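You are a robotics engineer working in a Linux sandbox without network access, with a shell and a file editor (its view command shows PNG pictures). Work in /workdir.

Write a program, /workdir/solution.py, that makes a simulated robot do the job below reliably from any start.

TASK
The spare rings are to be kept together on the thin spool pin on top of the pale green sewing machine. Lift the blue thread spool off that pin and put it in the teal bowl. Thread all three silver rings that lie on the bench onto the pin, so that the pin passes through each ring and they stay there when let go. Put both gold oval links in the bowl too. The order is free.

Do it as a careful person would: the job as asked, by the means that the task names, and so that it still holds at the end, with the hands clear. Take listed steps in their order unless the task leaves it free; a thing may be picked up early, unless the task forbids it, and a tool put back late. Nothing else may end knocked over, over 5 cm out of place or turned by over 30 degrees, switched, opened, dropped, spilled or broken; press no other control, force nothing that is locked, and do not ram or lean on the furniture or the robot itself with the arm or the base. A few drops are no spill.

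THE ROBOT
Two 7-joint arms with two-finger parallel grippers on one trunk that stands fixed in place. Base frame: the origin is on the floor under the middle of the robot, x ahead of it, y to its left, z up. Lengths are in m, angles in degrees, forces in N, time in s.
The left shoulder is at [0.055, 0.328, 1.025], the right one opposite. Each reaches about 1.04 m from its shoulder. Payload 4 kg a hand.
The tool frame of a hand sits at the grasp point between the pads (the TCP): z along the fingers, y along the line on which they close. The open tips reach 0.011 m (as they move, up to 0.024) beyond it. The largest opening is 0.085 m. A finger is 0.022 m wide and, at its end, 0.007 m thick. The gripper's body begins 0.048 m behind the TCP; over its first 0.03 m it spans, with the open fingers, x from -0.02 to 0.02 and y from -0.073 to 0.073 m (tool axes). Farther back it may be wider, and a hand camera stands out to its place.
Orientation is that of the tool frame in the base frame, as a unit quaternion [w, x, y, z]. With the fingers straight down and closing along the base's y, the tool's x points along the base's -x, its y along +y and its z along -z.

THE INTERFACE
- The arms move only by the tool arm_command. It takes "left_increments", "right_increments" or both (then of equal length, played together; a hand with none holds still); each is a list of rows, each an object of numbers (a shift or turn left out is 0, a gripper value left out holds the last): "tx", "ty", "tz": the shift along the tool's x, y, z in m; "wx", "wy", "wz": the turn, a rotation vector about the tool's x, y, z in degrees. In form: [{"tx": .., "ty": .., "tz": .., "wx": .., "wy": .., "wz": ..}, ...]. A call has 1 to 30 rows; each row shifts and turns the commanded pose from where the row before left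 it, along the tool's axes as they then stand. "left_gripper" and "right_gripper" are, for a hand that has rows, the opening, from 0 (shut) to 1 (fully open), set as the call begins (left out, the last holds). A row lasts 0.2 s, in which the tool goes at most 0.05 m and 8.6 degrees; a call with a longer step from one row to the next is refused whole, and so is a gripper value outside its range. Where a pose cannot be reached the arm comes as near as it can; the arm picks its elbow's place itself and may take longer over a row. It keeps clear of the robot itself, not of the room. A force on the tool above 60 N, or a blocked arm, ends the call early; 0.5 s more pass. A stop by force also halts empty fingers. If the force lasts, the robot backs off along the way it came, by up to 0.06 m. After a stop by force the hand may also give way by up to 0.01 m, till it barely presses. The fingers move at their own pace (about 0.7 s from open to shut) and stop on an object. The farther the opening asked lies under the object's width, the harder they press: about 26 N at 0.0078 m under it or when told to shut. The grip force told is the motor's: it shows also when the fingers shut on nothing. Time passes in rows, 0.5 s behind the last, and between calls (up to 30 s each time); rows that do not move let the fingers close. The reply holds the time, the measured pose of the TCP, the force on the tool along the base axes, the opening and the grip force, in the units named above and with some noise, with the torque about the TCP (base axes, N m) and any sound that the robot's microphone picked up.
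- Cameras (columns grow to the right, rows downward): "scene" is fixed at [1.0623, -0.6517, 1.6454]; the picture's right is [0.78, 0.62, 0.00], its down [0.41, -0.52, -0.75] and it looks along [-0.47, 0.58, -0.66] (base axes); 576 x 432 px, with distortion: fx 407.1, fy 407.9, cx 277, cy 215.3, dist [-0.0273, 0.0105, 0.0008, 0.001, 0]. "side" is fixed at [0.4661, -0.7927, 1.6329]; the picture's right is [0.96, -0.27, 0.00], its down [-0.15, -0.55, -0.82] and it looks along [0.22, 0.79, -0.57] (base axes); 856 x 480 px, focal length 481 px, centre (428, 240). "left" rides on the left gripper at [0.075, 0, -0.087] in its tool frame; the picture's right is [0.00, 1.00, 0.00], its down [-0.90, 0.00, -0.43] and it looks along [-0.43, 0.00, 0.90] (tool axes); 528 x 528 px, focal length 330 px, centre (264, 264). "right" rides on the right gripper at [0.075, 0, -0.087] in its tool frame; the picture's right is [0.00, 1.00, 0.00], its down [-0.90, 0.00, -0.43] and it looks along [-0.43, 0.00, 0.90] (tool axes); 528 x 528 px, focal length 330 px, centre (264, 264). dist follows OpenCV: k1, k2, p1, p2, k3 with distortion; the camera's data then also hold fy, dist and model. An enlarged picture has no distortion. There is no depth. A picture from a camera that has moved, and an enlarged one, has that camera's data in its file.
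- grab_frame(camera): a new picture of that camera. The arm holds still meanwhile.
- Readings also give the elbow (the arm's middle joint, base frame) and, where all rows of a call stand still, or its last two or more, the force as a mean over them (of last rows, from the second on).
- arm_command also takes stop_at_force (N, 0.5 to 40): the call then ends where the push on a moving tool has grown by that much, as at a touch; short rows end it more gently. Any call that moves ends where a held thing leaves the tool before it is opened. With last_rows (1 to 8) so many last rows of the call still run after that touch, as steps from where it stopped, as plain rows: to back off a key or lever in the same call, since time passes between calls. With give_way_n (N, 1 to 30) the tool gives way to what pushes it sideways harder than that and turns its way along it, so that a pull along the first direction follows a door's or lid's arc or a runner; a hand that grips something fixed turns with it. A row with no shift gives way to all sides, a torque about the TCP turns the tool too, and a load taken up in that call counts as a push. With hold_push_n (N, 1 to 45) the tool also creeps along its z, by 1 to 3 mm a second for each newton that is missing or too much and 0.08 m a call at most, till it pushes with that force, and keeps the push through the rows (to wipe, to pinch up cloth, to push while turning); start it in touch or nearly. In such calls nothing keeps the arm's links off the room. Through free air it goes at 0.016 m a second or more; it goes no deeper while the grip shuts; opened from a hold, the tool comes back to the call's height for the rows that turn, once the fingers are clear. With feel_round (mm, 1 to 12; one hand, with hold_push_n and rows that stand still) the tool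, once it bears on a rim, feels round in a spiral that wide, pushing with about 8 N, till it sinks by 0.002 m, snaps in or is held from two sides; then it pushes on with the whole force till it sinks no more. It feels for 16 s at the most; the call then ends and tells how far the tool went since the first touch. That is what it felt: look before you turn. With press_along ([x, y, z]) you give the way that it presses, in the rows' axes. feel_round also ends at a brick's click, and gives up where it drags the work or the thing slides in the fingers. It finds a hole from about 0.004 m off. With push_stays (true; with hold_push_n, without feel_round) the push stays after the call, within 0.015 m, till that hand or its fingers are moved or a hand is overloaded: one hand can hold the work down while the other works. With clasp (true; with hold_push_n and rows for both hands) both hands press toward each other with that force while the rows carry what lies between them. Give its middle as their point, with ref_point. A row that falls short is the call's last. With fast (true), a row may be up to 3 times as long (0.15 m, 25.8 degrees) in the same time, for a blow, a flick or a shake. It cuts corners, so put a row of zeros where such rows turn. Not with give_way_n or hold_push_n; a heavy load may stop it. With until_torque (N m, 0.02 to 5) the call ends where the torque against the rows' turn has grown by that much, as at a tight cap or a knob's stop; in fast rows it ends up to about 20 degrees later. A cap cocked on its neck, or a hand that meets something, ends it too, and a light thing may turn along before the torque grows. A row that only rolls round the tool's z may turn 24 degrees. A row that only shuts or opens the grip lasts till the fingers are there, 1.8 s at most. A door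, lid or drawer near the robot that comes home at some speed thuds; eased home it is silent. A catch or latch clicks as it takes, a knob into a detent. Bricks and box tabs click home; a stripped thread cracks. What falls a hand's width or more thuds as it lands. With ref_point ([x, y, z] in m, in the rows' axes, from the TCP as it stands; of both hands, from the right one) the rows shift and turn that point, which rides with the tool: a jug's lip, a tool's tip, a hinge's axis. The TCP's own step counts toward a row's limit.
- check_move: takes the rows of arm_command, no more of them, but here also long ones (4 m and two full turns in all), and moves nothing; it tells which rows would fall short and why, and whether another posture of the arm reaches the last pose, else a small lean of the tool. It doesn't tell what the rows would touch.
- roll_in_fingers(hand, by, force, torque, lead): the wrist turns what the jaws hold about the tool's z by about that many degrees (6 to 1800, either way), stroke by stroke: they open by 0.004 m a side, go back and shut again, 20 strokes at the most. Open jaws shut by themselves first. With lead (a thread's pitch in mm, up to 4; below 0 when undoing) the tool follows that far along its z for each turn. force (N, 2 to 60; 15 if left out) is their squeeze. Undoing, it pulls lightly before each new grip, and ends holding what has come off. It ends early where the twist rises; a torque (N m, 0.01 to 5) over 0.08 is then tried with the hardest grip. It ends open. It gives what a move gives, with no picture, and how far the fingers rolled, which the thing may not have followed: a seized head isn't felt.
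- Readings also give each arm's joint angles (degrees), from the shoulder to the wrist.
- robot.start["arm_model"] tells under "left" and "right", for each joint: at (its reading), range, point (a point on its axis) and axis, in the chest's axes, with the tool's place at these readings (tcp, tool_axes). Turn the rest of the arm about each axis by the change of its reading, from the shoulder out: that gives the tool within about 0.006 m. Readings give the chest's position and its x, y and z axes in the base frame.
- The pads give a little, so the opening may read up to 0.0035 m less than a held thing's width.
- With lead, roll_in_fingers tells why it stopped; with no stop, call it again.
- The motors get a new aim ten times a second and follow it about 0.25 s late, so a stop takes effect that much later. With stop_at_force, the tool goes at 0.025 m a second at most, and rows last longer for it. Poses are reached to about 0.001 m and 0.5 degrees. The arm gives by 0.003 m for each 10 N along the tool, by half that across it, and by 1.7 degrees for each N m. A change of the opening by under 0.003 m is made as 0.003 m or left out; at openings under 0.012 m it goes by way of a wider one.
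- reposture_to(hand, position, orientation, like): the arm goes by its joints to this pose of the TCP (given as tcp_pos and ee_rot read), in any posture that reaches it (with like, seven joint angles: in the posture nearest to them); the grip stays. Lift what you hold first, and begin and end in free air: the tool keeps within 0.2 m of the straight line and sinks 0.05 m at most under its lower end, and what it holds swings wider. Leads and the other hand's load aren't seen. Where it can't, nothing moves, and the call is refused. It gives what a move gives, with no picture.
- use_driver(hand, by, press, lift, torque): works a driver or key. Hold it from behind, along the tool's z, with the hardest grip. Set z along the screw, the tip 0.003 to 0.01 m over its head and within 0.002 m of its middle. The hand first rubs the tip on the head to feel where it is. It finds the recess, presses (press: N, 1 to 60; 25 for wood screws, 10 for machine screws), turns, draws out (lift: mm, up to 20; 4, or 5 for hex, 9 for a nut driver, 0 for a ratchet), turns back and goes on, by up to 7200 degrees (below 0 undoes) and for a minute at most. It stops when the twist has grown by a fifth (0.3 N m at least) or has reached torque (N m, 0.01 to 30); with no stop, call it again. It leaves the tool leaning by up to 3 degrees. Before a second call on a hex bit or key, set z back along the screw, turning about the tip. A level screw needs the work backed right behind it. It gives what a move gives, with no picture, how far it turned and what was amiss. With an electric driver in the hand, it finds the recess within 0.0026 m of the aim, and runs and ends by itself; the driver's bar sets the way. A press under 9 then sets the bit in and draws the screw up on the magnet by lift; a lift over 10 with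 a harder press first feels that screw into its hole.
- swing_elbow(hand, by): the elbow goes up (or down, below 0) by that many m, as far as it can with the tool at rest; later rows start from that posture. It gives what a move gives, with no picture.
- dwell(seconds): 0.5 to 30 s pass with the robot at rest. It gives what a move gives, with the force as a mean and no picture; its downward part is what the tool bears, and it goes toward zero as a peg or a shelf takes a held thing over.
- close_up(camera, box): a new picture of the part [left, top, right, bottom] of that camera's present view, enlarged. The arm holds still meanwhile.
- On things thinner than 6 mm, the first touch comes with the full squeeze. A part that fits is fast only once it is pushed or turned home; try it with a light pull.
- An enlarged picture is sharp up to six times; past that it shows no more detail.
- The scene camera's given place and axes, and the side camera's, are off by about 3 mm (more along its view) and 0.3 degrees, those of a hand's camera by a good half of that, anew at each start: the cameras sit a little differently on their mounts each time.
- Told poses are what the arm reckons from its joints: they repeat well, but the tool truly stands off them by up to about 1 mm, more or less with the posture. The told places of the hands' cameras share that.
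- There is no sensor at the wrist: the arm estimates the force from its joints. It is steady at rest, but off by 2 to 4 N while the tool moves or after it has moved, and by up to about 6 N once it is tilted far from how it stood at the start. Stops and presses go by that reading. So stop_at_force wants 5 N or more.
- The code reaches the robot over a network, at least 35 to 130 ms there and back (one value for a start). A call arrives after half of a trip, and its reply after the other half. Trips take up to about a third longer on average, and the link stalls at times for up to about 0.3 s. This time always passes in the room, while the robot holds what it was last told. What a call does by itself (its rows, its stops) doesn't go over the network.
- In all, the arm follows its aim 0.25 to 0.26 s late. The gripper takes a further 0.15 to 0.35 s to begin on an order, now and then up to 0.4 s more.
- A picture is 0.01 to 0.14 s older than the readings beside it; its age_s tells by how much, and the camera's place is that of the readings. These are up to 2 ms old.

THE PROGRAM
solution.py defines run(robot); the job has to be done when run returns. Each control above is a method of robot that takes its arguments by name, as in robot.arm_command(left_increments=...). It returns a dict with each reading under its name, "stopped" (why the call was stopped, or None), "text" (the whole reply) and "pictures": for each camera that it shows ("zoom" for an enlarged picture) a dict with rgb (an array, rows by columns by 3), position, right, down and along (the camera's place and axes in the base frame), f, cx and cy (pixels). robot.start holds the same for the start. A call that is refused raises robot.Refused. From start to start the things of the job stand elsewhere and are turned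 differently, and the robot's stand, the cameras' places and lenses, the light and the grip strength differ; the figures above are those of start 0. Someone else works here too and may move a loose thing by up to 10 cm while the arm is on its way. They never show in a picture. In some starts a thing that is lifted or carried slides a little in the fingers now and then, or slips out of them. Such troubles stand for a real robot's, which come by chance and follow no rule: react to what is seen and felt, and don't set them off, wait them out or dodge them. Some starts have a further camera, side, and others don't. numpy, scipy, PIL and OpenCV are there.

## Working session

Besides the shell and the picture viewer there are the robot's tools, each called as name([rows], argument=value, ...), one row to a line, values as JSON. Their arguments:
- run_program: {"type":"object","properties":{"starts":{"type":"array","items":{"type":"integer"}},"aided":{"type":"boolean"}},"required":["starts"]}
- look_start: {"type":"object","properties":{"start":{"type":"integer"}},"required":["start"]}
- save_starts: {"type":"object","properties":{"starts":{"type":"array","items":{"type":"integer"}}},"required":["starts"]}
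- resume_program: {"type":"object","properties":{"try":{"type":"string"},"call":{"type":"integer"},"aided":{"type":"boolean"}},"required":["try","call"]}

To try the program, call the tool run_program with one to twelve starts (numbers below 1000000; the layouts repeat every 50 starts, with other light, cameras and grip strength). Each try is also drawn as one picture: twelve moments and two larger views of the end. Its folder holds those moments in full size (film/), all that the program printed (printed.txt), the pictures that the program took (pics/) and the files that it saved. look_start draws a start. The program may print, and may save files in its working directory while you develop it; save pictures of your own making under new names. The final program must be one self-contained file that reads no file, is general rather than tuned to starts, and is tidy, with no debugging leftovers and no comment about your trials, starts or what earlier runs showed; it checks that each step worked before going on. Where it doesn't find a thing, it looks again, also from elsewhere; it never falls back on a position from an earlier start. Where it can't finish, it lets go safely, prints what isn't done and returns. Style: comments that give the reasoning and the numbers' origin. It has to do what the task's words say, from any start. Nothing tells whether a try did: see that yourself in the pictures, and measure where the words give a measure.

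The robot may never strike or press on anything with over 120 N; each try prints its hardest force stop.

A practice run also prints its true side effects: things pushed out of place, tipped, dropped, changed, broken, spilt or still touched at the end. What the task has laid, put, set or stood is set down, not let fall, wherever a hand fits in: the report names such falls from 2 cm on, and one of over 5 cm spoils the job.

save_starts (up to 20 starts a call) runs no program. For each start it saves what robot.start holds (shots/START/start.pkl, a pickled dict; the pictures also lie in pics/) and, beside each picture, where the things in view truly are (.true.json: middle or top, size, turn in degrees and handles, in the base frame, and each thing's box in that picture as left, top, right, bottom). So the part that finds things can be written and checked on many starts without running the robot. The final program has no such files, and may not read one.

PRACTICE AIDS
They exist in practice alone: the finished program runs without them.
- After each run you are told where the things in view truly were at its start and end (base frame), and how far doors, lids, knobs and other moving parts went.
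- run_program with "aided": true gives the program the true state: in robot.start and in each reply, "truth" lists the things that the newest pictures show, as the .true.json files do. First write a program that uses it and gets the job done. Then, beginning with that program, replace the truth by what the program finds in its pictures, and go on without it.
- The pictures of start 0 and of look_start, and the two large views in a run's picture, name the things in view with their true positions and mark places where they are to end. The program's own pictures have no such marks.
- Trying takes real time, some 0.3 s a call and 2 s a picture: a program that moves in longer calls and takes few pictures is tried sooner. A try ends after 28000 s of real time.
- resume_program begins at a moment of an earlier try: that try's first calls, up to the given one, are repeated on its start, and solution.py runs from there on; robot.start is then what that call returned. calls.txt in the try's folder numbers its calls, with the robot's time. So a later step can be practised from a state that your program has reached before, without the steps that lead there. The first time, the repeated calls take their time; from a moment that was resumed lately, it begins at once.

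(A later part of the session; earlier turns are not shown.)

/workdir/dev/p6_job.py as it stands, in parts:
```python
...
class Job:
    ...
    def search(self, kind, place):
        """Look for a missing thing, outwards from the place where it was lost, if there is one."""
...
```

```bash
cd /workdir; for r in 018_start23 018_start12 018_start14; do echo == $r; grep -B4 "slipped" runs/$r/log.txt | grep -v "see_bowl\|take_in" | cut -c1-170; done; sed -n '88,93p;99,103p' runs/018_start23/calls.txt | cut -c1-330; ls runs/018_start23
```

```text
== 018_start23
[222.9 #88]  feel 0.0000 left [  0.634   0.211   0.822 -21.914  43.88 ] gap 0.0559 F [1.0, 1.5, -1.8] q [-10  44 -22 120  -2 -23  24]
[224.3 #89]  set_gap 0.0310 -> 0.0411
[225.5 #90]  route [[-0.28, -0.2, 0.85], [-0.11, 0.02, 1.14], [-0.05, 0.02, 1.14]]
[237.1 #91]    stopped: stopped in row 1 (left hand): the held thing left the tool; the commanded pose is now the 
[237.1 #91] !! move Lost it slipped out of the fingers [0.6395 0.2088 0.8331]
--
[249.7 #99]  set_gap 0.0310 -> 0.0408
[250.9 #100]  route [[-0.15, -0.17, 0.89], [-0.11, 0.02, 1.14], [-0.05, 0.02, 1.14]]
[267.4 #101]    stopped: stopped in row 13 (left hand): the held thing left the tool; the commanded pose is now the
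[267.4 #101]    THUD
[267.4 #101] !! move Lost it slipped out of the fingers [0.6557 0.4264 1.0144]
--
[300.2 #111]  set_gap 0.0310 -> 0.0411
[301.4 #112]  route [[-0.19, -0.09, 0.89], [-0.11, 0.02, 1.14], [-0.05, 0.02, 1.14]]
[315.9 #113]    stopped: stopped in row 18 (left hand): the held thing left the tool; the commanded pose is now the
[315.9 #113]    THUD
[315.9 #113] !! move Lost it slipped out of the fingers [0.6524 0.5393 1.1221]
--
[397.0 #148]  set_gap 0.0310 -> 0.0420
[398.2 #149]  route [[-0.29, -0.21, 0.85], [-0.11, 0.02, 1.14], [-0.05, 0.02, 1.14]]
[412.6 #150]    stopped: stopped in row 11 (left hand): the held thing left the tool; the commanded pose is now the
[412.6 #150]    THUD
[412.6 #150] !! move Lost it slipped out of the fingers [0.6224 0.3803 1.0044]
== 018_start12
[ 84.2 #29]  feel 0.0003 left [  0.529  -0.096   0.824 -30.606  44.301] gap 0.0418 F [0.1, 0.5, 2.8] q [  37   45  -17  111  132   29 -140]
[ 86.1 #30]  set_gap 0.0150 -> 0.0241
[ 87.3 #31]  route [[-0.32, 0.34, 0.93], [-0.32, 0.34, 0.93]]
[ 97.9 #32]    stopped: stopped in row 6 (left hand): the held thing left the tool; the commanded pose is now the 
[ 97.9 #32] !! move Lost it slipped out of the fingers [0.5491 0.0649 0.8595]
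--
[266.6 #98]  sight ring [ 0.768 -0.167  0.803] up 0.87 err [-1.3  0.8 -0. ]
[268.2 #99]  feel 0.0006 right [ 0.76  -0.168  0.822 12.489 47.983] gap 0.0562 F [1.4, 0.0, -0.7] q [ 26  51  21  99  32 -20 -43]
[269.4 #100]  set_gap 0.0310 -> 0.0410
[270.6 #101]    stopped: stopped in row 3 (right hand): the held thing left the tool; the commanded pose is now the
[270.6 #101] !! move Lost it slipped out of the fingers [ 0.7674 -0.167   0.8332]
--
[287.1 #110]  set_gap 0.0310 -> 0.0410
[289.1 #111]  route [[-0.18, -0.38, 0.85], [-0.11, -0.02, 1.14], [-0.05, -0.02, 1.14]]
[320.3 #112]    stopped: stopped in row 24 (right hand): the held thing left the tool; the commanded pose is now th
[320.3 #112]    THUD
[320.3 #112] !! move Lost it slipped out of the fingers [ 0.8307 -0.0184  1.1241]
== 018_start14
[ 49.1 #16]  feel 0.0001 left [  0.744  -0.117   0.824 -31.289  43.918] gap 0.0412 F [-0.2, -0.4, 0.8] q [ 33  59  -1  70  19   8 -20]
[ 50.5 #17]  set_gap 0.0150 -> 0.0244
[ 51.6 #18]  route [[-0.3, 0.31, 0.93], [-0.3, 0.31, 0.93]]
[ 59.6 #19]    stopped: stopped in row 4 (left hand): the held thing left the tool; the commanded pose is now the 
[ 59.6 #19] !! move Lost it slipped out of the fingers [ 0.7264 -0.0299  0.8472]
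--
[131.7 #54]  route [[-0.25, 0.16, 0.89], [-0.25, 0.16, 0.93], [-0.31, 0.31, 0.93]]
[137.2 #56]  picture left [ 0.634  0.305  0.926 -2.219 14.95 ] gap 0.0244 F [-0.9, -0.3, -0.7] q [-27  43 -53  87  44  56 -34]
[139.3 #57]    stopped: stopped in row 5 (left hand): the held thing left the tool; the commanded pose is now the 
[139.3 #57] !! move Lost it slipped out of the fingers [0.6436 0.3017 0.8493]
--
[382.7 #157]  set_gap 0.0310 -> 0.0403
[383.9 #158]  route [[-0.17, -0.2, 0.89], [-0.11, -0.02, 1.14], [-0.05, -0.02, 1.14]]
[402.3 #159]    stopped: stopped in row 18 (right hand): the held thing left the tool; the commanded pose is now th
[402.3 #159]    THUD
[402.3 #159] !! move Lost it slipped out of the fingers [ 0.8903 -0.0166  1.1266]
--
[417.4 #168]  feel 0.0002 right [ 0.674 -0.028  0.822 26.137 47.947] gap 0.0571 F [-1.3, -1.1, 0.1] q [ 49  52  36 106  39 -30 -56]
[418.6 #169]  set_gap 0.0310 -> 0.0416
[420.5 #170]  route [[-0.26, -0.03, 0.85], [-0.11, -0.02, 1.14], [-0.05, -0.02, 1.14]]
[438.8 #173]    stopped: stopped in row 9 (right hand): the held thing left the tool; the commanded pose is now the
[438.8 #173] !! feel Lost it slipped out of the fingers [ 0.9313 -0.0016  1.0867]
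88 222.9 s arm_command
89 224.3 s arm_command
90 225.5 s arm_command
91 237.1 s arm_command
92 241.6 s arm_command
93 241.7 s grab_frame
99 249.7 s arm_command
100 250.9 s arm_command
101 267.4 s arm_command
102 269.9 s arm_command
103 287.3 s reposture_to
calls.txt
film
film.png
log.txt
pics
printed.txt
shots.json
solution.py
```

```bash
cd /workdir; python3 - <<'E'
import glob,re,numpy as np
for r in sorted(glob.glob('runs/01[34]_*')):
    kind=None; out=[]
    for l in open(r+'/printed.txt'):
        if l.startswith('GRASP'): kind=l.split()[1]; a=None
        m=re.search(r'(lifted|over bowl|over pin) slid \[([^\]]*)\].*tilt (\S+)',l)
        if m:
            v=np.array(m.group(2).split(),float)
            if m.group(1)=='lifted': a=v
            elif a is not None: out.append('%s%s'%(kind[0],np.round(v-a,1)[[0,2]].tolist()))
        if l.startswith('SETBACK'): out.append(kind[0]+':LOST' if 'left' in l else kind[0]+':x')
    print(r[5:],' '.join(out))
E
cat dev/x_slip.py | head -60; for r in runs/015_* runs/016_*; do echo $r; cut -c1-150 $r/printed.txt | head -24; done
```

```text
013_start0 l:x r:LOST r:LOST r:LOST
013_start28 
014_start22 l[0.5, 0.3] l[-1.0, 0.3] s[-0.3, -0.8] r[-0.7, -0.2] r[-0.2, 0.0] r[-0.5, 1.1]
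014_start23 l[-0.1, -0.1] l:LOST
014_start4 l[-0.3, 0.1] l[0.2, -0.5] s[-0.0, 0.5] r[-0.3, -0.2] r:x r[0.2, -0.4] r:LOST r[-0.1, -0.8]
014_start5 l[0.7, 0.1] l[-0.5, 0.2] s[0.1, 0.1] r[0.5, -0.4] r[-0.2, 1.0] r[-0.9, -0.3]
014_start6 l[1.1, -1.6] l[0.3, -0.2] s[-0.1, -0.5] r[-0.1, 0.2] r:x
014_start7 l:x l[-0.6, -0.6] l[-0.2, -0.1] s[-0.5, 0.2] r[0.5, 0.4] r[-0.7, -0.2] r[-0.3, 1.5] r:LOST
014_start8 l[-1.9, 0.3] l[0.9, -0.5] s[0.7, 0.9] r:LOST r[0.4, -0.1] r[0.5, -0.4] r[0.5, -0.3]
014_start9 l[-0.3, 0.0] l:LOST l[0.2, 0.0] s[0.1, -0.7] r[-0.2, 0.4] r:LOST r:LOST r[-0.6, -0.6] r[-0.1, 0.6]


def run(robot):
    log = open('log.txt', 'w')
    import builtins; real = builtins.print
    builtins.print = lambda *a, **k: real(*a, file=log)
    job = Job(robot); job.prepare(); job.survey(); site = job.site
    def see(arm, kind):
        T = job.eyes.things(job.eyes.shot(arm.hand, 'carry ' + kind, arm))
        return min([t for t in T if t.kind == kind], key=lambda t: np.linalg.norm(t.centre - arm.aim[:3]))
    def carry(arm, thing, n, tag):
        base = arm.aim.copy(); t0 = arm.reading['time']; out = []
        try:
            for i in range(n):
                arm.move(shifted(base, [0, 0.10, 0.01]), base, shifted(base, [0, 0.10, 0.01]), base, step=0.02)
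                t = see(arm, thing.kind)
                s = (to_tool(arm.measured(), t.centre) - arm.load[:, :3].mean(0)) * 1000
                out.append('%.0f,%.0f/%s' % (s[0], s[2], t.raw.get('tilt')))
        except Dropped:
            out.append('LOST')
        real(tag, 'grip %.0f' % arm.read('grip_force'), 't %.0f' % (arm.reading['time'] - t0), ' '.join(out))
    spool = [t for t in site.things if t.kind == 'spool'][0]
    g = job.approach(spool); job.pick(spool, g); arm = g.arm
    spot = np.array([0.66, -0.16, BENCH_Z + SPOOL_H / 2])
    az = float(arm.facing(spot))
    arm.travel(site, np.array([*spot[:2], 0.88, az, 45]))
    # stand the spool on the bench: the hand must lean as it did on the pin, so over the bench's front it is simply laid
    arm.move(np.array([*spot[:2], 0.86, az, 20])); arm.feel(np.array([*spot[:2], 0.83, az, 20])); arm.set_gap(0.06); arm.move(shifted(arm.aim, 0.08 * UP))
    for k in range(5):
        t = see(arm, 'spool'); site.things.append(t)
        g = choose_grasp(site, [arm], t)
        arm.travel(site, look_pose(g.pose), gap=g.opening); t2 = see(arm, 'spool'); g.pose = shifted(g.pose, (t2.centre - t.centre) * [1, 1, 0]); t.centre = t2.centre
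        try:
            job.pick(t, g); arm.move(shifted(g.pose, 0.015 * UP))
            carry(arm, t, 5, 'spool')
            if arm.load is not None: arm.move(shifted(g.pose, 0.001 * UP), step=0.005)
        except Setback as e: real('spool', e)
        arm.set_gap(0.07); arm.move(shifted(arm.aim, 0.08 * UP))
        if t in site.things: site.things.remove(t)
    # rings held still, and with the lightest squeeze
    for k, mode in enumerate(['still', 'still', 'light', 'light', 'light']):
        try:
            for a in job.arms:
                a.move(shifted(a.aim, 0.05 * UP)); a.take_posture(job.parking(a))
            job.survey()
            ring = min([t for t in site.things if t.kind == 'ring'], key=lambda t: np.linalg.norm(t.centre[:2] - [0.62, 0.0]))
            g = job.approach(ring); arm = g.arm
            if mode == 'light':
                job.set_down_tips(arm, g.pose)
                for _ in range(2): arm.play([arm.aim], **arm.gripper(0.038))
                arm.gap = arm.read('finger_gap'); arm.load = held_balls(ring, g.pose); site.things.remove(ring)
            else: job.pick(ring, g)
            arm.move(shifted(g.pose, 0.02 * UP))
            if mode == 'still':
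                r = robot.dwell(seconds=30); arm.reading = r
                real('ring still', r[arm.hand + '_finger_gap'], r[arm.hand + '_grip_force'])
            else: carry(arm, ring, 5, 'ring light')
            if arm.load is not None: arm.move(shifted(g.pose, 0.001 * UP), step=0.005)
            arm.set_gap(0.057); arm.move(look_pose(g.pose))
        except Setback as e: real('ring', mode, e)
runs/015_start5
SURVEY [('spool', array([0.885, 0.   , 1.092])), ('ring', array([0.702, 0.118, 0.803])), ('ring', array([ 0.741, -0.148,  0.803])), ('ring', array([ 0
spool grip 29 t 61 0,0/14 0,0/14 -0,0/14 -0,0/14 -0,0/14 -0,0/14 -0,1/14 1,-0/14 1,0/14 -1,0/14 -0,-0/14 0,0/14 -1,0/14 -1,1/14 -0,0/14 0,0/14 -0,1/14
ring grip 28 t 25 1,1/0 1,1/0 1,0/0 1,0/0 1,1/0 1,0/0 1,1/0 1,1/0
ring grip 29 t 25 -0,0/0 -0,-0/0 1,0/0 0,0/0 -0,0/0 1,0/0 0,0/0 -0,0/0
ring grip 28 t 26 -1,-1/0 -1,-1/0 -1,-0/0 -1,-1/0 -0,-0/0 -0,0/0 -0,-1/0 0,-1/0
ring grip 29 t 25 1,1/0 0,1/0 1,0/0 1,1/0 1,1/0 1,0/0 0,0/0 1,1/0
runs/015_start9
SURVEY [('spool', array([ 0.885, -0.05 ,  1.092])), ('ring', array([ 0.741, -0.05 ,  0.803])), ('ring', array([ 0.815, -0.208,  0.803])), ('ring', arr
spool grip 43 t 64 -0,-0/24 -0,-0/24 0,-1/24 -0,-0/24 -0,-0/24 -0,-1/24 -0,-0/24 -1,-0/24 -1,-1/24 -0,-0/24 -1,-1/24 -1,-1/24 -0,-1/24 0,-1/24 0,-1/24
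ring grip 2 t 5 0,1/0 LOST
ring grip 0 t 16 0,-1/0 0,-0/0 -0,0/0 0,-1/0 LOST
ring grip 1 t 12 -1,1/0 -1,1/0 -1,1/0 LOST
ring grip 2 t 21 1,-0/0 1,0/0 1,-0/0 0,-0/0 1,-0/0 1,1/0 LOST
runs/016_start9
spool grip 43 t 28 0,2/90 1,2/90 1,2/90 1,2/90 1,1/90
spool grip 33 t 3 LOST
spool the jaws shut to 32 mm on the spool
spool the jaws shut to 32 mm on the spool
spool the jaws shut to 31 mm on the spool
ring still 0.0403 43.3
ring still 0.0416 42.4
ring light grip 18 t 28 -1,-1/0 -1,-0/0 -1,0/0 -2,-1/1 -2,-2/1
ring light grip 20 t 28 1,-0/0 1,-0/0 1,0/0 -0,0/0 -0,0/0
ring light grip 0 t 15 0,-1/0 -0,-1/0 LOST
```

```bash
cd /workdir/dev; wc -l p*.py x_log.py mkd.sh; cat mkd.sh; cat p1_geom.py
```

```text
  288 p1_geom.py
  248 p2_arm.py
  209 p3_plan.py
  230 p4_see.py
   52 p4_truth.py
  151 p5_scout.py
  288 p6_job.py
   61 x_log.py
    2 mkd.sh
 1529 total
#!/bin/bash
/workdir/dev/mk.sh p1_geom.py p2_arm.py p3_plan.py p4_see.py p5_scout.py p6_job.py "$@"
"""Put the spool and the two links in the bowl, and thread the three rings on the spool pin."""
import copy
import itertools
from dataclasses import dataclass

import cv2
import numpy as np
from scipy import ndimage, optimize
from scipy.spatial.transform import Rotation

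# ---------------------------------------------------------------------------
# The workplace. Sizes are measured ones, in m. The "site" frame has its origin
# under the spool pin, u towards the wall, v along the machine towards its
# needle; z stays the height above the floor. Where the site lies is seen anew.
# ---------------------------------------------------------------------------
BENCH_Z, BED_Z, TOP_Z, PIN_TOP_Z = 0.800, 0.850, 1.070, 1.110
FLOORS = (BENCH_Z, BED_Z, TOP_Z)   # where a thing can come to lie
BENCH_U, BENCH_V = (-0.375, 0.325), (-0.75, 0.41)
MACHINE = np.array([  # boxes as u, v and z ranges
    [-0.090, 0.090, -0.100, 0.300, BENCH_Z, BED_Z],   # bed
    [-0.060, 0.060, -0.092, 0.010, BED_Z, TOP_Z],     # pillar
    [-0.045, 0.045, 0.000, 0.292, 0.980, TOP_Z],      # arm
    [-0.048, 0.048, 0.222, 0.292, 0.925, TOP_Z]])     # head
FITTINGS = np.array([
    [-0.045, 0.045, -0.124, -0.092, 0.975, 1.065],    # hand wheel
    [-0.074, -0.060, -0.045, -0.005, 0.880, 0.920],   # start button, with room to spare
    [-0.025, 0.030, 0.230, 0.315, BED_Z, 0.940],      # needle, foot and lifter
    [-0.003, 0.003, -0.003, 0.003, TOP_Z, PIN_TOP_Z],  # spool pin
    [0.130, 0.600, -0.450, -0.150, BENCH_Z, 0.890],   # stamp and ink pad
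    [0.170, 0.600, -1.000, -0.300, 1.120, 1.700],     # drawers on the wall
    [0.320, 0.600, -2.000, 2.000, 0.000, 2.500],      # wall
    [-0.200, 0.600, 0.600, 2.000, 0.000, 2.500]])     # cabinet

# In this order: links lie flat only in an empty bowl, and the rings need the bare pin.
WANTED = {"link": 2, "spool": 1, "ring": 3}
RING_R, RING_WIRE = 0.018, 0.003                      # centre line and wire radius: 42 mm over all
LINK_A, LINK_B, LINK_WIRE = 0.0225, 0.0105, 0.002     # half axes of the centre line: 49 x 25 mm
SPOOL_R, SPOOL_H = 0.016, 0.045
BOWL_R, BOWL_H, BOWL_FLOOR = 0.059, 0.061, 0.007
# The middle of the bowl's wall as (radius, height); the wall is 7 mm thick.
BOWL_WALL = np.array([[0, .0035], [.018, .0035], [.031, .010], [.043, .021], [.052, .037], [.0585, .0575]])
BOWL_HALF_WALL = 0.0035

UP = np.array([0.0, 0.0, 1.0])
FULL_GAP = 0.085


def heading(degrees):
    """Level unit vectors at these angles from the base's x axis."""
    a = np.radians(degrees)
    return np.stack([np.cos(a), np.sin(a), np.zeros_like(a)], -1)


def bearing(vector):
    return np.degrees(np.arctan2(vector[..., 1], vector[..., 0]))


def wrap(degrees, period=360.0):
    return (degrees + period / 2) % period - period / 2


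def apart(points, other):
    """Distance as seen from above."""
    return np.linalg.norm((points - other)[..., :2], axis=-1)


def grid(*ranges):
    """Every combination of the given values, as one flat array for each range."""
    return [g.ravel().astype(float) for g in np.meshgrid(*ranges, indexing="ij")]


# A pose of a hand is five numbers: the TCP, the azimuth towards which the fingers
# lean, and their tilt from straight down. The jaws then always close along a level
# line, as things that lie flat need, and the camera rides on the upper side.
def tool_axes(azimuth, tilt):
    ahead, t = heading(np.asarray(azimuth, float)), np.radians(tilt)[..., None]
    x, z = ahead * np.cos(t) + UP * np.sin(t), ahead * np.sin(t) - UP * np.cos(t)
    return np.stack([x, np.cross(z, x), z], -1)


def pose_for(point, azimuth, tilt, in_tool=(0, 0, 0)):
    """The poses that bring the tool's point in_tool to point."""
    azimuth, tilt, _ = np.broadcast_arrays(np.asarray(azimuth, float), np.asarray(tilt, float), point[..., 0])
    offset = (tool_axes(azimuth, tilt) @ np.asarray(in_tool, float)[..., None])[..., 0]
    return np.concatenate([point - offset, azimuth[..., None], tilt[..., None]], -1)


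def to_base(poses, points):
    """Points given in the tool frame, for each of the poses."""
    axes = tool_axes(poses[..., 3], poses[..., 4])
    return poses[..., None, :3] + points @ np.swapaxes(axes, -1, -2)


def to_tool(pose, points):
    return (points - pose[:3]) @ tool_axes(pose[3], pose[4])


def shifted(poses, shift):
    moved = np.array(poses, float)
    moved[..., :3] += shift
    return moved


def backed(poses, distance):
    """The poses drawn back along the fingers."""
    return shifted(poses, -distance * tool_axes(poses[..., 3], poses[..., 4])[..., 2])


def between(start, end, step, turn):
    """Poses from start (left out) to end, at most step (m) and turn (degrees) apart."""
    change = end - start
    count = max(1, int(np.ceil(max(np.linalg.norm(change[:3]) / step, np.hypot(*change[3:]) / turn))))
    return start + change * np.linspace(0, 1, count + 1)[1:, None]


def tip_reach(gap):
    """How far the finger tips stand beyond the TCP. The fingers swing on 57.5 mm
    links, so this grows from 11 mm (open) to 24 mm (shut)."""
    return np.sqrt(0.0575 ** 2 - (gap / 2 - 0.0057) ** 2) - 0.033


def hand_balls(gap):
    """The hand at this opening as balls (x, y, z, radius) in the tool frame."""
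    half, tip = gap / 2, tip_reach(gap)
    swing = np.radians(40) - np.arcsin((half - 0.0057) / 0.0575)
    knuckle = (0.0306 + 0.0315 * np.cos(swing) + 0.0038 * np.sin(swing),
               -0.0835 + 0.0315 * np.sin(swing) - 0.0038 * np.cos(swing))
    bars = [  # (y, z) of both ends, half the bar's width along x, radius, count
        ((half + 0.004, tip - 0.004), (half + 0.004, tip - 0.034), 0.0075, 0.004, 5),   # pad
        ((half + 0.008, tip - 0.014), (half + 0.012, tip - 0.040), 0.001, 0.007, 3),    # its back
        ((half + 0.0255, tip - 0.051), knuckle, 0.007, 0.007, 6),                       # outer link
        ((half + 0.0075, tip - 0.0445), (0.0132, -0.0775), 0.013, 0.007, 4)]            # inner link
    balls = [(sx * x, sy * y, z, radius) for a, b, x, radius, count in bars
             for y, z in np.linspace(a, b, count) for sx in (-1, 1) for sy in (-1, 1)]
    balls += [(0, y, -0.080, 0.020) for y in (-0.042, -0.02, 0, 0.02, 0.042)]           # palm
    balls += [(0, 0, z, 0.042) for z in np.arange(-0.115, -0.28, -0.03)] + [(0, 0, -0.31, 0.06)]
    balls += [(0.082, 0, -0.102, 0.022), (0.056, 0, -0.115, 0.012)]                     # camera
    balls += [(0.055, y, -0.155, 0.025) for y in (-0.028, 0, 0.028)]                    # wrist housing
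    balls += [(-0.045, y, z, 0.018) for y in (-0.006, 0.006) for z in (-0.096, -0.112)]  # plug box
    return np.array(balls)


def box_distance(points, boxes):
    """Distance to the nearest of the boxes; below 0 inside one."""
    middle, half = (boxes[:, 1::2] + boxes[:, ::2]) / 2, (boxes[:, 1::2] - boxes[:, ::2]) / 2
    out = np.abs(points[..., None, :] - middle) - half
    return (np.linalg.norm(np.maximum(out, 0), axis=-1) + np.minimum(out.max(-1), 0)).min(-1)


def bowl_distance(points, foot):
    """Distance to the wall of the bowl that stands at foot, from inside or outside."""
    local = points - foot
    flat = np.stack([np.hypot(local[..., 0], local[..., 1]), local[..., 2]], -1)[..., None, :]
    start, edge = BOWL_WALL[:-1], np.diff(BOWL_WALL, axis=0)
    along = np.clip(((flat - start) * edge).sum(-1) / (edge ** 2).sum(-1), 0, 1)
    return np.linalg.norm(flat - start - along[..., None] * edge, axis=-1).min(-1) - BOWL_HALF_WALL


@dataclass(eq=False)
class Thing:
    """A ring, link or spool, or one of the rosettes that are to be left alone.
    Its axis is a link's length, or a spool's or ring's bore."""
    kind: str
    centre: np.ndarray
    axis: np.ndarray
    score: float = 1.0   # how well a picture agreed with it

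    @property
    def upright(self):
        return abs(self.axis[2]) > 0.7

    @property
    def half_height(self):
        spool = SPOOL_H / 2 if self.upright else SPOOL_R
        return {"ring": RING_WIRE, "link": LINK_WIRE, "spool": spool, "rosette": 0.006}[self.kind]

    @property
    def floor(self):
        return self.centre[2] - self.half_height

    @property
    def width(self):
        """As the jaws take it. The ring has twelve flats, and they find two of them."""
        return {"ring": 0.041, "link": 2 * (LINK_B + LINK_WIRE), "spool": 2 * SPOOL_R}[self.kind]

    def balls(self):
        """Its shape as balls (x, y, z, radius)."""
        turn = np.radians(np.arange(0, 360, 30))[:, None]
        side = np.cross(self.axis, heading(0.0) if self.upright else UP)
        side /= np.linalg.norm(side)
        circle = np.cos(turn) * side + np.sin(turn) * np.cross(self.axis, side)
        if self.kind == "ring":
            points, radius = RING_R * circle, RING_WIRE
        elif self.kind == "link":
            points, radius = LINK_A * np.cos(turn) * self.axis + LINK_B * np.sin(turn) * side, LINK_WIRE
        else:
            radius = 0.003
            points = np.vstack([(SPOOL_R - radius) * circle + end * (SPOOL_H / 2 - radius) * self.axis
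                                for end in (-1, 0, 1)])
        return np.column_stack([self.centre + points, np.full(len(points), radius)])


class Site:
    """Where the machine stands, and with it the bench; and what is known of the things there."""

    def __init__(self, pin, yaw):
        self.pin, self.yaw = np.array([pin[0], pin[1], 0.0]), yaw
        self.bowl = None                         # the middle of its foot
        self.things = []                         # what still lies about
        self.done = dict.fromkeys(WANTED, 0)     # what is in its place
        self.tries = []                          # place and azimuth of each attempt at a thing

    @property
    def axes(self):
        return np.column_stack([heading(self.yaw), heading(self.yaw + 90), UP])

    def local(self, points):
        return (points - self.pin) @ self.axes

    def base(self, points):
        return np.asarray(points, float) @ self.axes.T + self.pin

    def forget(self, thing):
        """Drop what is noted at this thing's place, and give it. Two things are 25 mm apart at least."""
        same = [old for old in self.things if old.kind == thing.kind and apart(old.centre, thing.centre) < 0.02]
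        self.things = [old for old in self.things if old not in same]
        return same

    def note(self, thing):
        thing.score = max(old.score for old in (thing, *self.forget(thing)))
        self.things.append(thing)

    def tried(self, thing):
        """The azimuths from which the thing was tried where it now lies."""
        return [azimuth for place, azimuth in self.tries if np.linalg.norm(place - thing.centre) < 0.02]

    def on_pin(self, thing):
        return apart(thing.centre, self.pin) < 0.016 and thing.centre[2] > TOP_Z and thing.upright

    def in_bowl(self, thing):
        return self.bowl is not None and apart(thing.centre, self.bowl) < 0.04

    def inside_bench(self, points):
        """How far the points lie inside the bench's outline, seen from above."""
        u, v = np.moveaxis(self.local(points)[..., :2], -1, 0)
        return np.minimum(np.minimum(u - BENCH_U[0], BENCH_U[1] - u), np.minimum(v - BENCH_V[0], BENCH_V[1] - v))

    def floor_under(self, points):
        """The height of the surface under each point; 0 beside the bench."""
        local = self.local(points)[..., None, :]
        within = ((local[..., :2] > MACHINE[:, 0:4:2]) & (local[..., :2] < MACHINE[:, 1:4:2])).all(-1)
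        tops = MACHINE[:, 5] * (within & (local[..., 2] > MACHINE[:, 4]))
        return np.maximum(tops.max(-1), BENCH_Z * (self.inside_bench(points) > -0.01))

    def spots(self):
        """Places, 3 cm apart, at which a small thing could lie."""
        u, v, floor = grid(np.arange(-0.36, 0.3, 0.03), np.arange(-0.72, 0.41, 0.03), FLOORS)
        points = self.base(np.column_stack([u, v, floor + RING_WIRE]))
        return points[self.floor_under(points) == floor]

    def hides(self, eye, points):
        """Whether the machine or the bowl is in the line of sight to each point."""
        start, sight = self.local(eye), self.local(points) - self.local(eye) + 1e-9
        faces = (MACHINE.reshape(-1, 3, 2) - start[:, None]) / sight[..., None, :, None]
        enter, leave = faces.min(-1).max(-1), faces.max(-1).min(-1)
        hidden = ((enter < leave) & (enter < 1) & (leave > 0)).any(-1)
        if self.bowl is not None:
            to_rim = (BENCH_Z + BOWL_H - eye[2]) / sight[..., 2:]
            through_rim = apart(eye + to_rim * (points - eye), self.bowl) < BOWL_R
            hidden |= (points[..., 2] < BED_Z) & (through_rim | (apart(points, self.bowl) < 0.04))
        return hidden

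    def clearance(self, poses, balls, floor=None, bowl=True, pin=True, avoid=()):
        """The least free room round these balls of the tool frame, for each pose.
        What lies under the height floor is left out: the fingers are to touch it."""
        points = to_base(poses, balls[:, :3])
        boxes = np.vstack([MACHINE, FITTINGS])
        boxes = boxes[(boxes[:, 5] > (floor or 0) + 1e-4) & (pin | (boxes[:, 5] != PIN_TOP_Z))]
        room = box_distance(self.local(points), boxes)
        if floor is None:
            room = np.minimum(room, points[..., 2] - BENCH_Z)
        if bowl and self.bowl is not None:
            room = np.minimum(room, bowl_distance(points, self.bowl))
        for thing in avoid:   # as an upright cylinder round it
            radius = {"ring": 0.021, "link": 0.023, "spool": 0.026, "rosette": 0.045}[thing.kind]
            above = points[..., 2] - thing.centre[2] - thing.half_height
            room = np.minimum(room, np.maximum(apart(points, thing.centre) - radius, above))
        return (room - balls[:, 3]).min(-1)
```

```bash
cd /workdir/dev; cat p2_arm.py
```

```text
# ---------------------------------------------------------------------------
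# Moving an arm
# ---------------------------------------------------------------------------
class Setback(Exception):
    """A step did not work; the job looks again and goes on from what it sees."""


class Stuck(Setback):
    """An arm finds no way to a pose, or does not arrive there."""


class Lost(Setback):
    """A thing is not in the fingers, or not where it was last known to be."""

    def __init__(self, what, place):
        super().__init__(what)
        self.place = place


class Arm:
    def __init__(self, robot, hand):
        self.robot, self.hand, self.reading = robot, hand, robot.start
        model = robot.start["arm_model"][hand]
        joints = np.array(model["point"]) + robot.start["chest position"]
        self.upper, self.fore = np.linalg.norm(joints[3] - joints[1]), np.linalg.norm(joints[5] - joints[3])
        self.palm = np.linalg.norm(np.array(model["tcp"]) - model["point"][5])   # wrist to TCP
        self.shoulder = np.array([*joints[0, :2], joints[1, 2]])
        self.first_axis = np.sign(model["axis"][0][2])
        self.aim = np.zeros(5)  # the commanded pose
        self.sync()
        self.gap = self.asked = self.read("finger_gap")
        self.load = None        # the balls of the held thing, in the tool frame
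        self.way_out = []       # the poses by which it leaves a tight place
        self.partner = None     # the other arm
        # It waits outwards, well above the machine, and so far out that the upper arm leans forwards.
        azimuth = 40 * np.sign(self.shoulder[1])
        self.parking = np.array([*(self.shoulder + 0.48 * heading(azimuth))[:2], 1.20, azimuth, 12])

    def read(self, name):
        return self.reading[f"{self.hand}_{name}"]

    def measured_axes(self):
        w, x, y, z = self.read("ee_rot")
        return Rotation.from_quat([x, y, z, w]).as_matrix()

    def measured(self):
        """The pose that the arm reports."""
        axes = self.measured_axes()
        azimuth = self.aim[3] + wrap(bearing(axes[:, 1]) + 90 - self.aim[3])
        return np.array([*self.read("tcp_pos"), azimuth, np.degrees(np.arctan2(axes[2, 0], -axes[2, 2]))])

    def sync(self):
        """Rows are steps from the last command, and a stop leaves that command known
        only to 2 mm. At rest in free air the reading tells where it is."""
        self.aim, self.axes = self.measured(), self.measured_axes()

    def balls(self, gap=None):
        hand = hand_balls(self.gap if gap is None else gap)
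        return hand if self.load is None else np.vstack([hand, self.load])

    def load_place(self):
        return to_base(self.measured(), self.load[:, :3]).mean(0)

    def facing(self, point):
        """The azimuth of a point as seen from the shoulder."""
        return bearing(np.asarray(point)[..., :3] - self.shoulder)

    def triangle(self, poses):
        """Shoulder to wrist, and the angles from upright of upper arm and forearm, elbow up."""
        wrist = backed(poses, self.palm)[..., :3] - self.shoulder
        span = np.linalg.norm(wrist, axis=-1)
        line = np.arccos(wrist[..., 2] / span)

        def corner(near, far):
            return np.arccos(np.clip((near ** 2 + span ** 2 - far ** 2) / (2 * near * span), -1, 1))
        return wrist, line - corner(self.upper, self.fore), line + corner(self.fore, self.upper)

    def strain(self, poses):
        """0 for a pose that the arm takes with ease, 1 at the edge of what it can do."""
        wrist, upper, fore = self.triangle(poses)
        span, plane = np.linalg.norm(wrist, axis=-1), bearing(wrist)
        forearm = heading(plane) * np.sin(fore)[..., None] + UP * np.cos(fore)[..., None]
        fingers = tool_axes(poses[..., 3], poses[..., 4])[..., 2]
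        bend = np.degrees(np.arccos(np.clip((forearm * fingers).sum(-1), -1, 1)))
        return np.maximum.reduce([
            np.clip(1 - np.degrees(upper) / 12, 0, 0.7),          # upright, two joints share one axis and wind up
            1 - (self.upper + self.fore - 0.006 - span) / 0.06,   # elbow 14 degrees short of straight
            1 - (span - 0.275) / 0.08,                            # elbow 7 degrees short of its stop
            1 - (np.hypot(wrist[..., 0], wrist[..., 1]) - 0.12) / 0.08,   # wrist over the shoulder
            1 - (110 - bend) / 15,                                # the wrist bends 117 degrees
            1 - (140 - np.abs(poses[..., 3] - plane)) / 60])      # the hand rolls 175 degrees

    def wound(self):
        """Whether the joints have drifted so far from the working posture that one may meet its stop."""
        angles = np.array(self.read("joint angles"))
        return angles[1] < 0 or np.abs(angles[2::2]).max() > 50

    def take_posture(self):
        """Go by the joints to the parking pose in the working posture: elbow up, camera
        on top, and the three rolling joints at the middle of their range."""
        pose = self.parking
        wrist, upper, fore = self.triangle(pose)
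        upper, fore = np.degrees([upper, fore])
        like = [self.first_axis * bearing(wrist), upper, 0, fore - upper, 0, 180 - pose[4] - fore, 0]
        x, y, z, w = Rotation.from_matrix(tool_axes(pose[3], pose[4])).as_quat()
        try:
            self.reading = self.robot.reposture_to(hand=self.hand, position=pose[:3].tolist(), like=[
                float(angle) for angle in like], orientation=[float(c) for c in (w, x, y, z)])
        except self.robot.Refused as refusal:
            raise Stuck(f"the {self.hand} arm cannot take its posture: {refusal}")
        self.aim, self.axes = pose.copy(), tool_axes(pose[3], pose[4])
        self.check_arrival(pose)

    def check_arrival(self, pose):
        now = self.measured()
        if self.reading["stopped"] or np.linalg.norm(now[:3] - pose[:3]) > 0.008 or np.abs(now - pose)[3:].max() > 3:
            self.sync()
            raise Stuck(f"the {self.hand} arm did not get there ({self.reading['stopped']})")

    def play(self, poses, **options):
        """One call through up to 30 poses. Says whether it ran to its end."""
        rows, last, axes = [], self.aim, self.axes
        for pose in poses:
            new_axes = tool_axes(pose[3], pose[4])
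            step = [*(pose - last)[:3] @ axes, *Rotation.from_matrix(axes.T @ new_axes).as_rotvec(degrees=True)]
            rows.append({name: float(value) for name, value in zip(("tx", "ty", "tz", "wx", "wy", "wz"), step)})
            last, axes = pose, new_axes
        try:
            self.reading = self.robot.arm_command(**{f"{self.hand}_increments": rows}, **options)
        except self.robot.Refused as refusal:
            raise Stuck(f"the {self.hand} arm refuses a move: {refusal}")
        self.aim, self.axes = last.copy(), axes
        if self.reading["stopped"]:
            self.sync()
        if self.load is not None and ("left the tool" in (self.reading["stopped"] or "")
                                      or self.read("finger_gap") < self.asked + 0.003):
            place, self.load = self.load_place(), None
            raise Lost("it slipped out of the fingers", place)
        return not self.reading["stopped"]

    def gripper(self, gap):
        """The option of arm_command that sets this opening."""
        self.gap = self.asked = gap
        return {f"{self.hand}_gripper": float(np.clip(gap / FULL_GAP, 0, 1))}

    def move(self, *stations, step=0.03, **options):
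        """Through the stations along straight lines, at step m and 6 degrees a row at most."""
        poses = np.vstack([between(a, b, step, 6.0) for a, b in zip((self.aim, *stations), stations)])
        for part in np.array_split(poses, int(np.ceil(len(poses) / 30))):
            self.play(part, **options)
            self.check_arrival(part[-1])

    def feel(self, goal, force=6):
        """Creep to goal, or until something is touched; 6 N is just above the error of the
        force reading. Gives how far above goal the hand ends."""
        poses = between(self.aim, goal, 0.004, 2.0)
        for part in np.array_split(poses, int(np.ceil(len(poses) / 30))):
            if not self.play(part, stop_at_force=force):
                break
        return self.measured()[2] - goal[2]

    def back_out(self):
        way, self.way_out = self.way_out, []
        if way:
            self.move(*way, step=0.015)

    def set_gap(self, gap):
        """Set the fingers, which lets go of what they hold. Gives the opening reached."""
        self.load, before = None, self.read("finger_gap")
        options = self.gripper(gap)
        for _ in range(3):   # until they stand; the gripper may begin late
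            self.play([self.aim], **options)
            self.gap = self.read("finger_gap")
            if abs(self.gap - gap) < 0.002 or (abs(self.gap - before) > 0.003 and self.read("grip_force") > 10):
                break
        return self.gap

    def route(self, site, goal, shun=None):
        """The shortest free way to goal with at most two stations between. These lie
        above and in front of its two ends, where the bench is open."""
        start, balls = self.aim, self.balls()
        ends = np.array([start, goal])
        tall = [thing for thing in site.things if thing.kind == "spool"]
        # 25 mm of room, but near an end no more than there is at that end.
        end_room = np.minimum(site.clearance(ends, balls, avoid=tall), 0.025) - 0.002
        allowed = max(1.0, self.strain(ends).max() + 0.02)
        front = -heading(site.yaw)

        def stations(end, other):
            heights = sorted({end[2], end[2] + 0.04, end[2] + 0.09, max(other[2], end[2]), 1.0, 1.17, 1.23})
            return [np.array([*(end[:3] + back * front)[:2], z, *(end[3:] + share * (other - end)[3:])])
                    for z in heights if z >= min(end[2], other[2])
                    for back in (0, 0.06, 0.12, 0.2) for share in (0, 0.5, 1)]

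        def length(a, b):
            return np.linalg.norm((b - a)[:3]) + 0.001 * np.hypot(*(b - a)[3:])

        known = {}

        def leg_cost(a, b):
            key = a.tobytes() + b.tobytes()
            if key not in known:
                poses = between(a, b, 0.012, 5.0)
                away = np.linalg.norm(poses[:, None, :3] - ends[:, :3], axis=-1)
                need = np.minimum(0.025, (end_room + 0.2 * away).min(1))
                free = self.strain(poses).max() <= allowed and (site.clearance(poses, balls, avoid=tall) >= need).all()
                risk = shun(poses).mean() if free and shun else 0
                known[key] = length(a, b) * (1 + 3 * risk) if free else np.inf
            return known[key]

        def level_with(pose, other):
            return shifted(pose, (other - pose)[2] * UP)

        near, far = stations(start, goal), stations(goal, start)
        pairs = [*itertools.product(near, far), *((a, level_with(a, goal)) for a in near),
                 *((level_with(b, start), b) for b in far)]
        ways = [[start, goal]] + [[start, a, b, goal] for a, b in pairs]
        lengths = [sum(length(a, b) for a, b in zip(way, way[1:])) + 0.005 * len(way) for way in ways]
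        best, best_cost = None, np.inf
        for index in np.argsort(lengths):
            if lengths[index] >= best_cost:
                break
            way, cost = ways[index], 0.005 * len(ways[index])
            for leg in (0, -2, 1)[:len(way) - 1]:   # the outer legs are shared by many ways
                cost += leg_cost(way[leg], way[leg + 1]) if cost < best_cost else 0
            if cost < best_cost:
                best, best_cost = way, cost
        if best is None:
            raise Stuck(f"no free way for the {self.hand} hand")
        return [b for a, b in zip(best, best[1:]) if length(a, b) > 1e-6] or [goal]

    def park(self, site):
        """Out of the other arm's way, with the joints unwound."""
        if np.linalg.norm((self.aim - self.parking)[:3]) > 0.02:
            try:
                self.move(*self.route(site, self.parking), step=0.04)
            except Stuck:
                if self.aim[2] < 1.19:   # a change of posture sinks by 5 cm and must stay over the spool
                    raise
        if self.wound() or np.linalg.norm((self.aim - self.parking)[:3]) > 0.02:
            self.take_posture()

    def travel(self, site, goal, gap=None, shun=None):
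        """Go to goal by a free way, and set the empty fingers meanwhile. One arm works at a time."""
        self.partner.park(site)
        options = {} if gap is None else self.gripper(gap)
        self.move(*self.route(site, goal, shun), step=0.04 if self.load is None else 0.03, **options)
```

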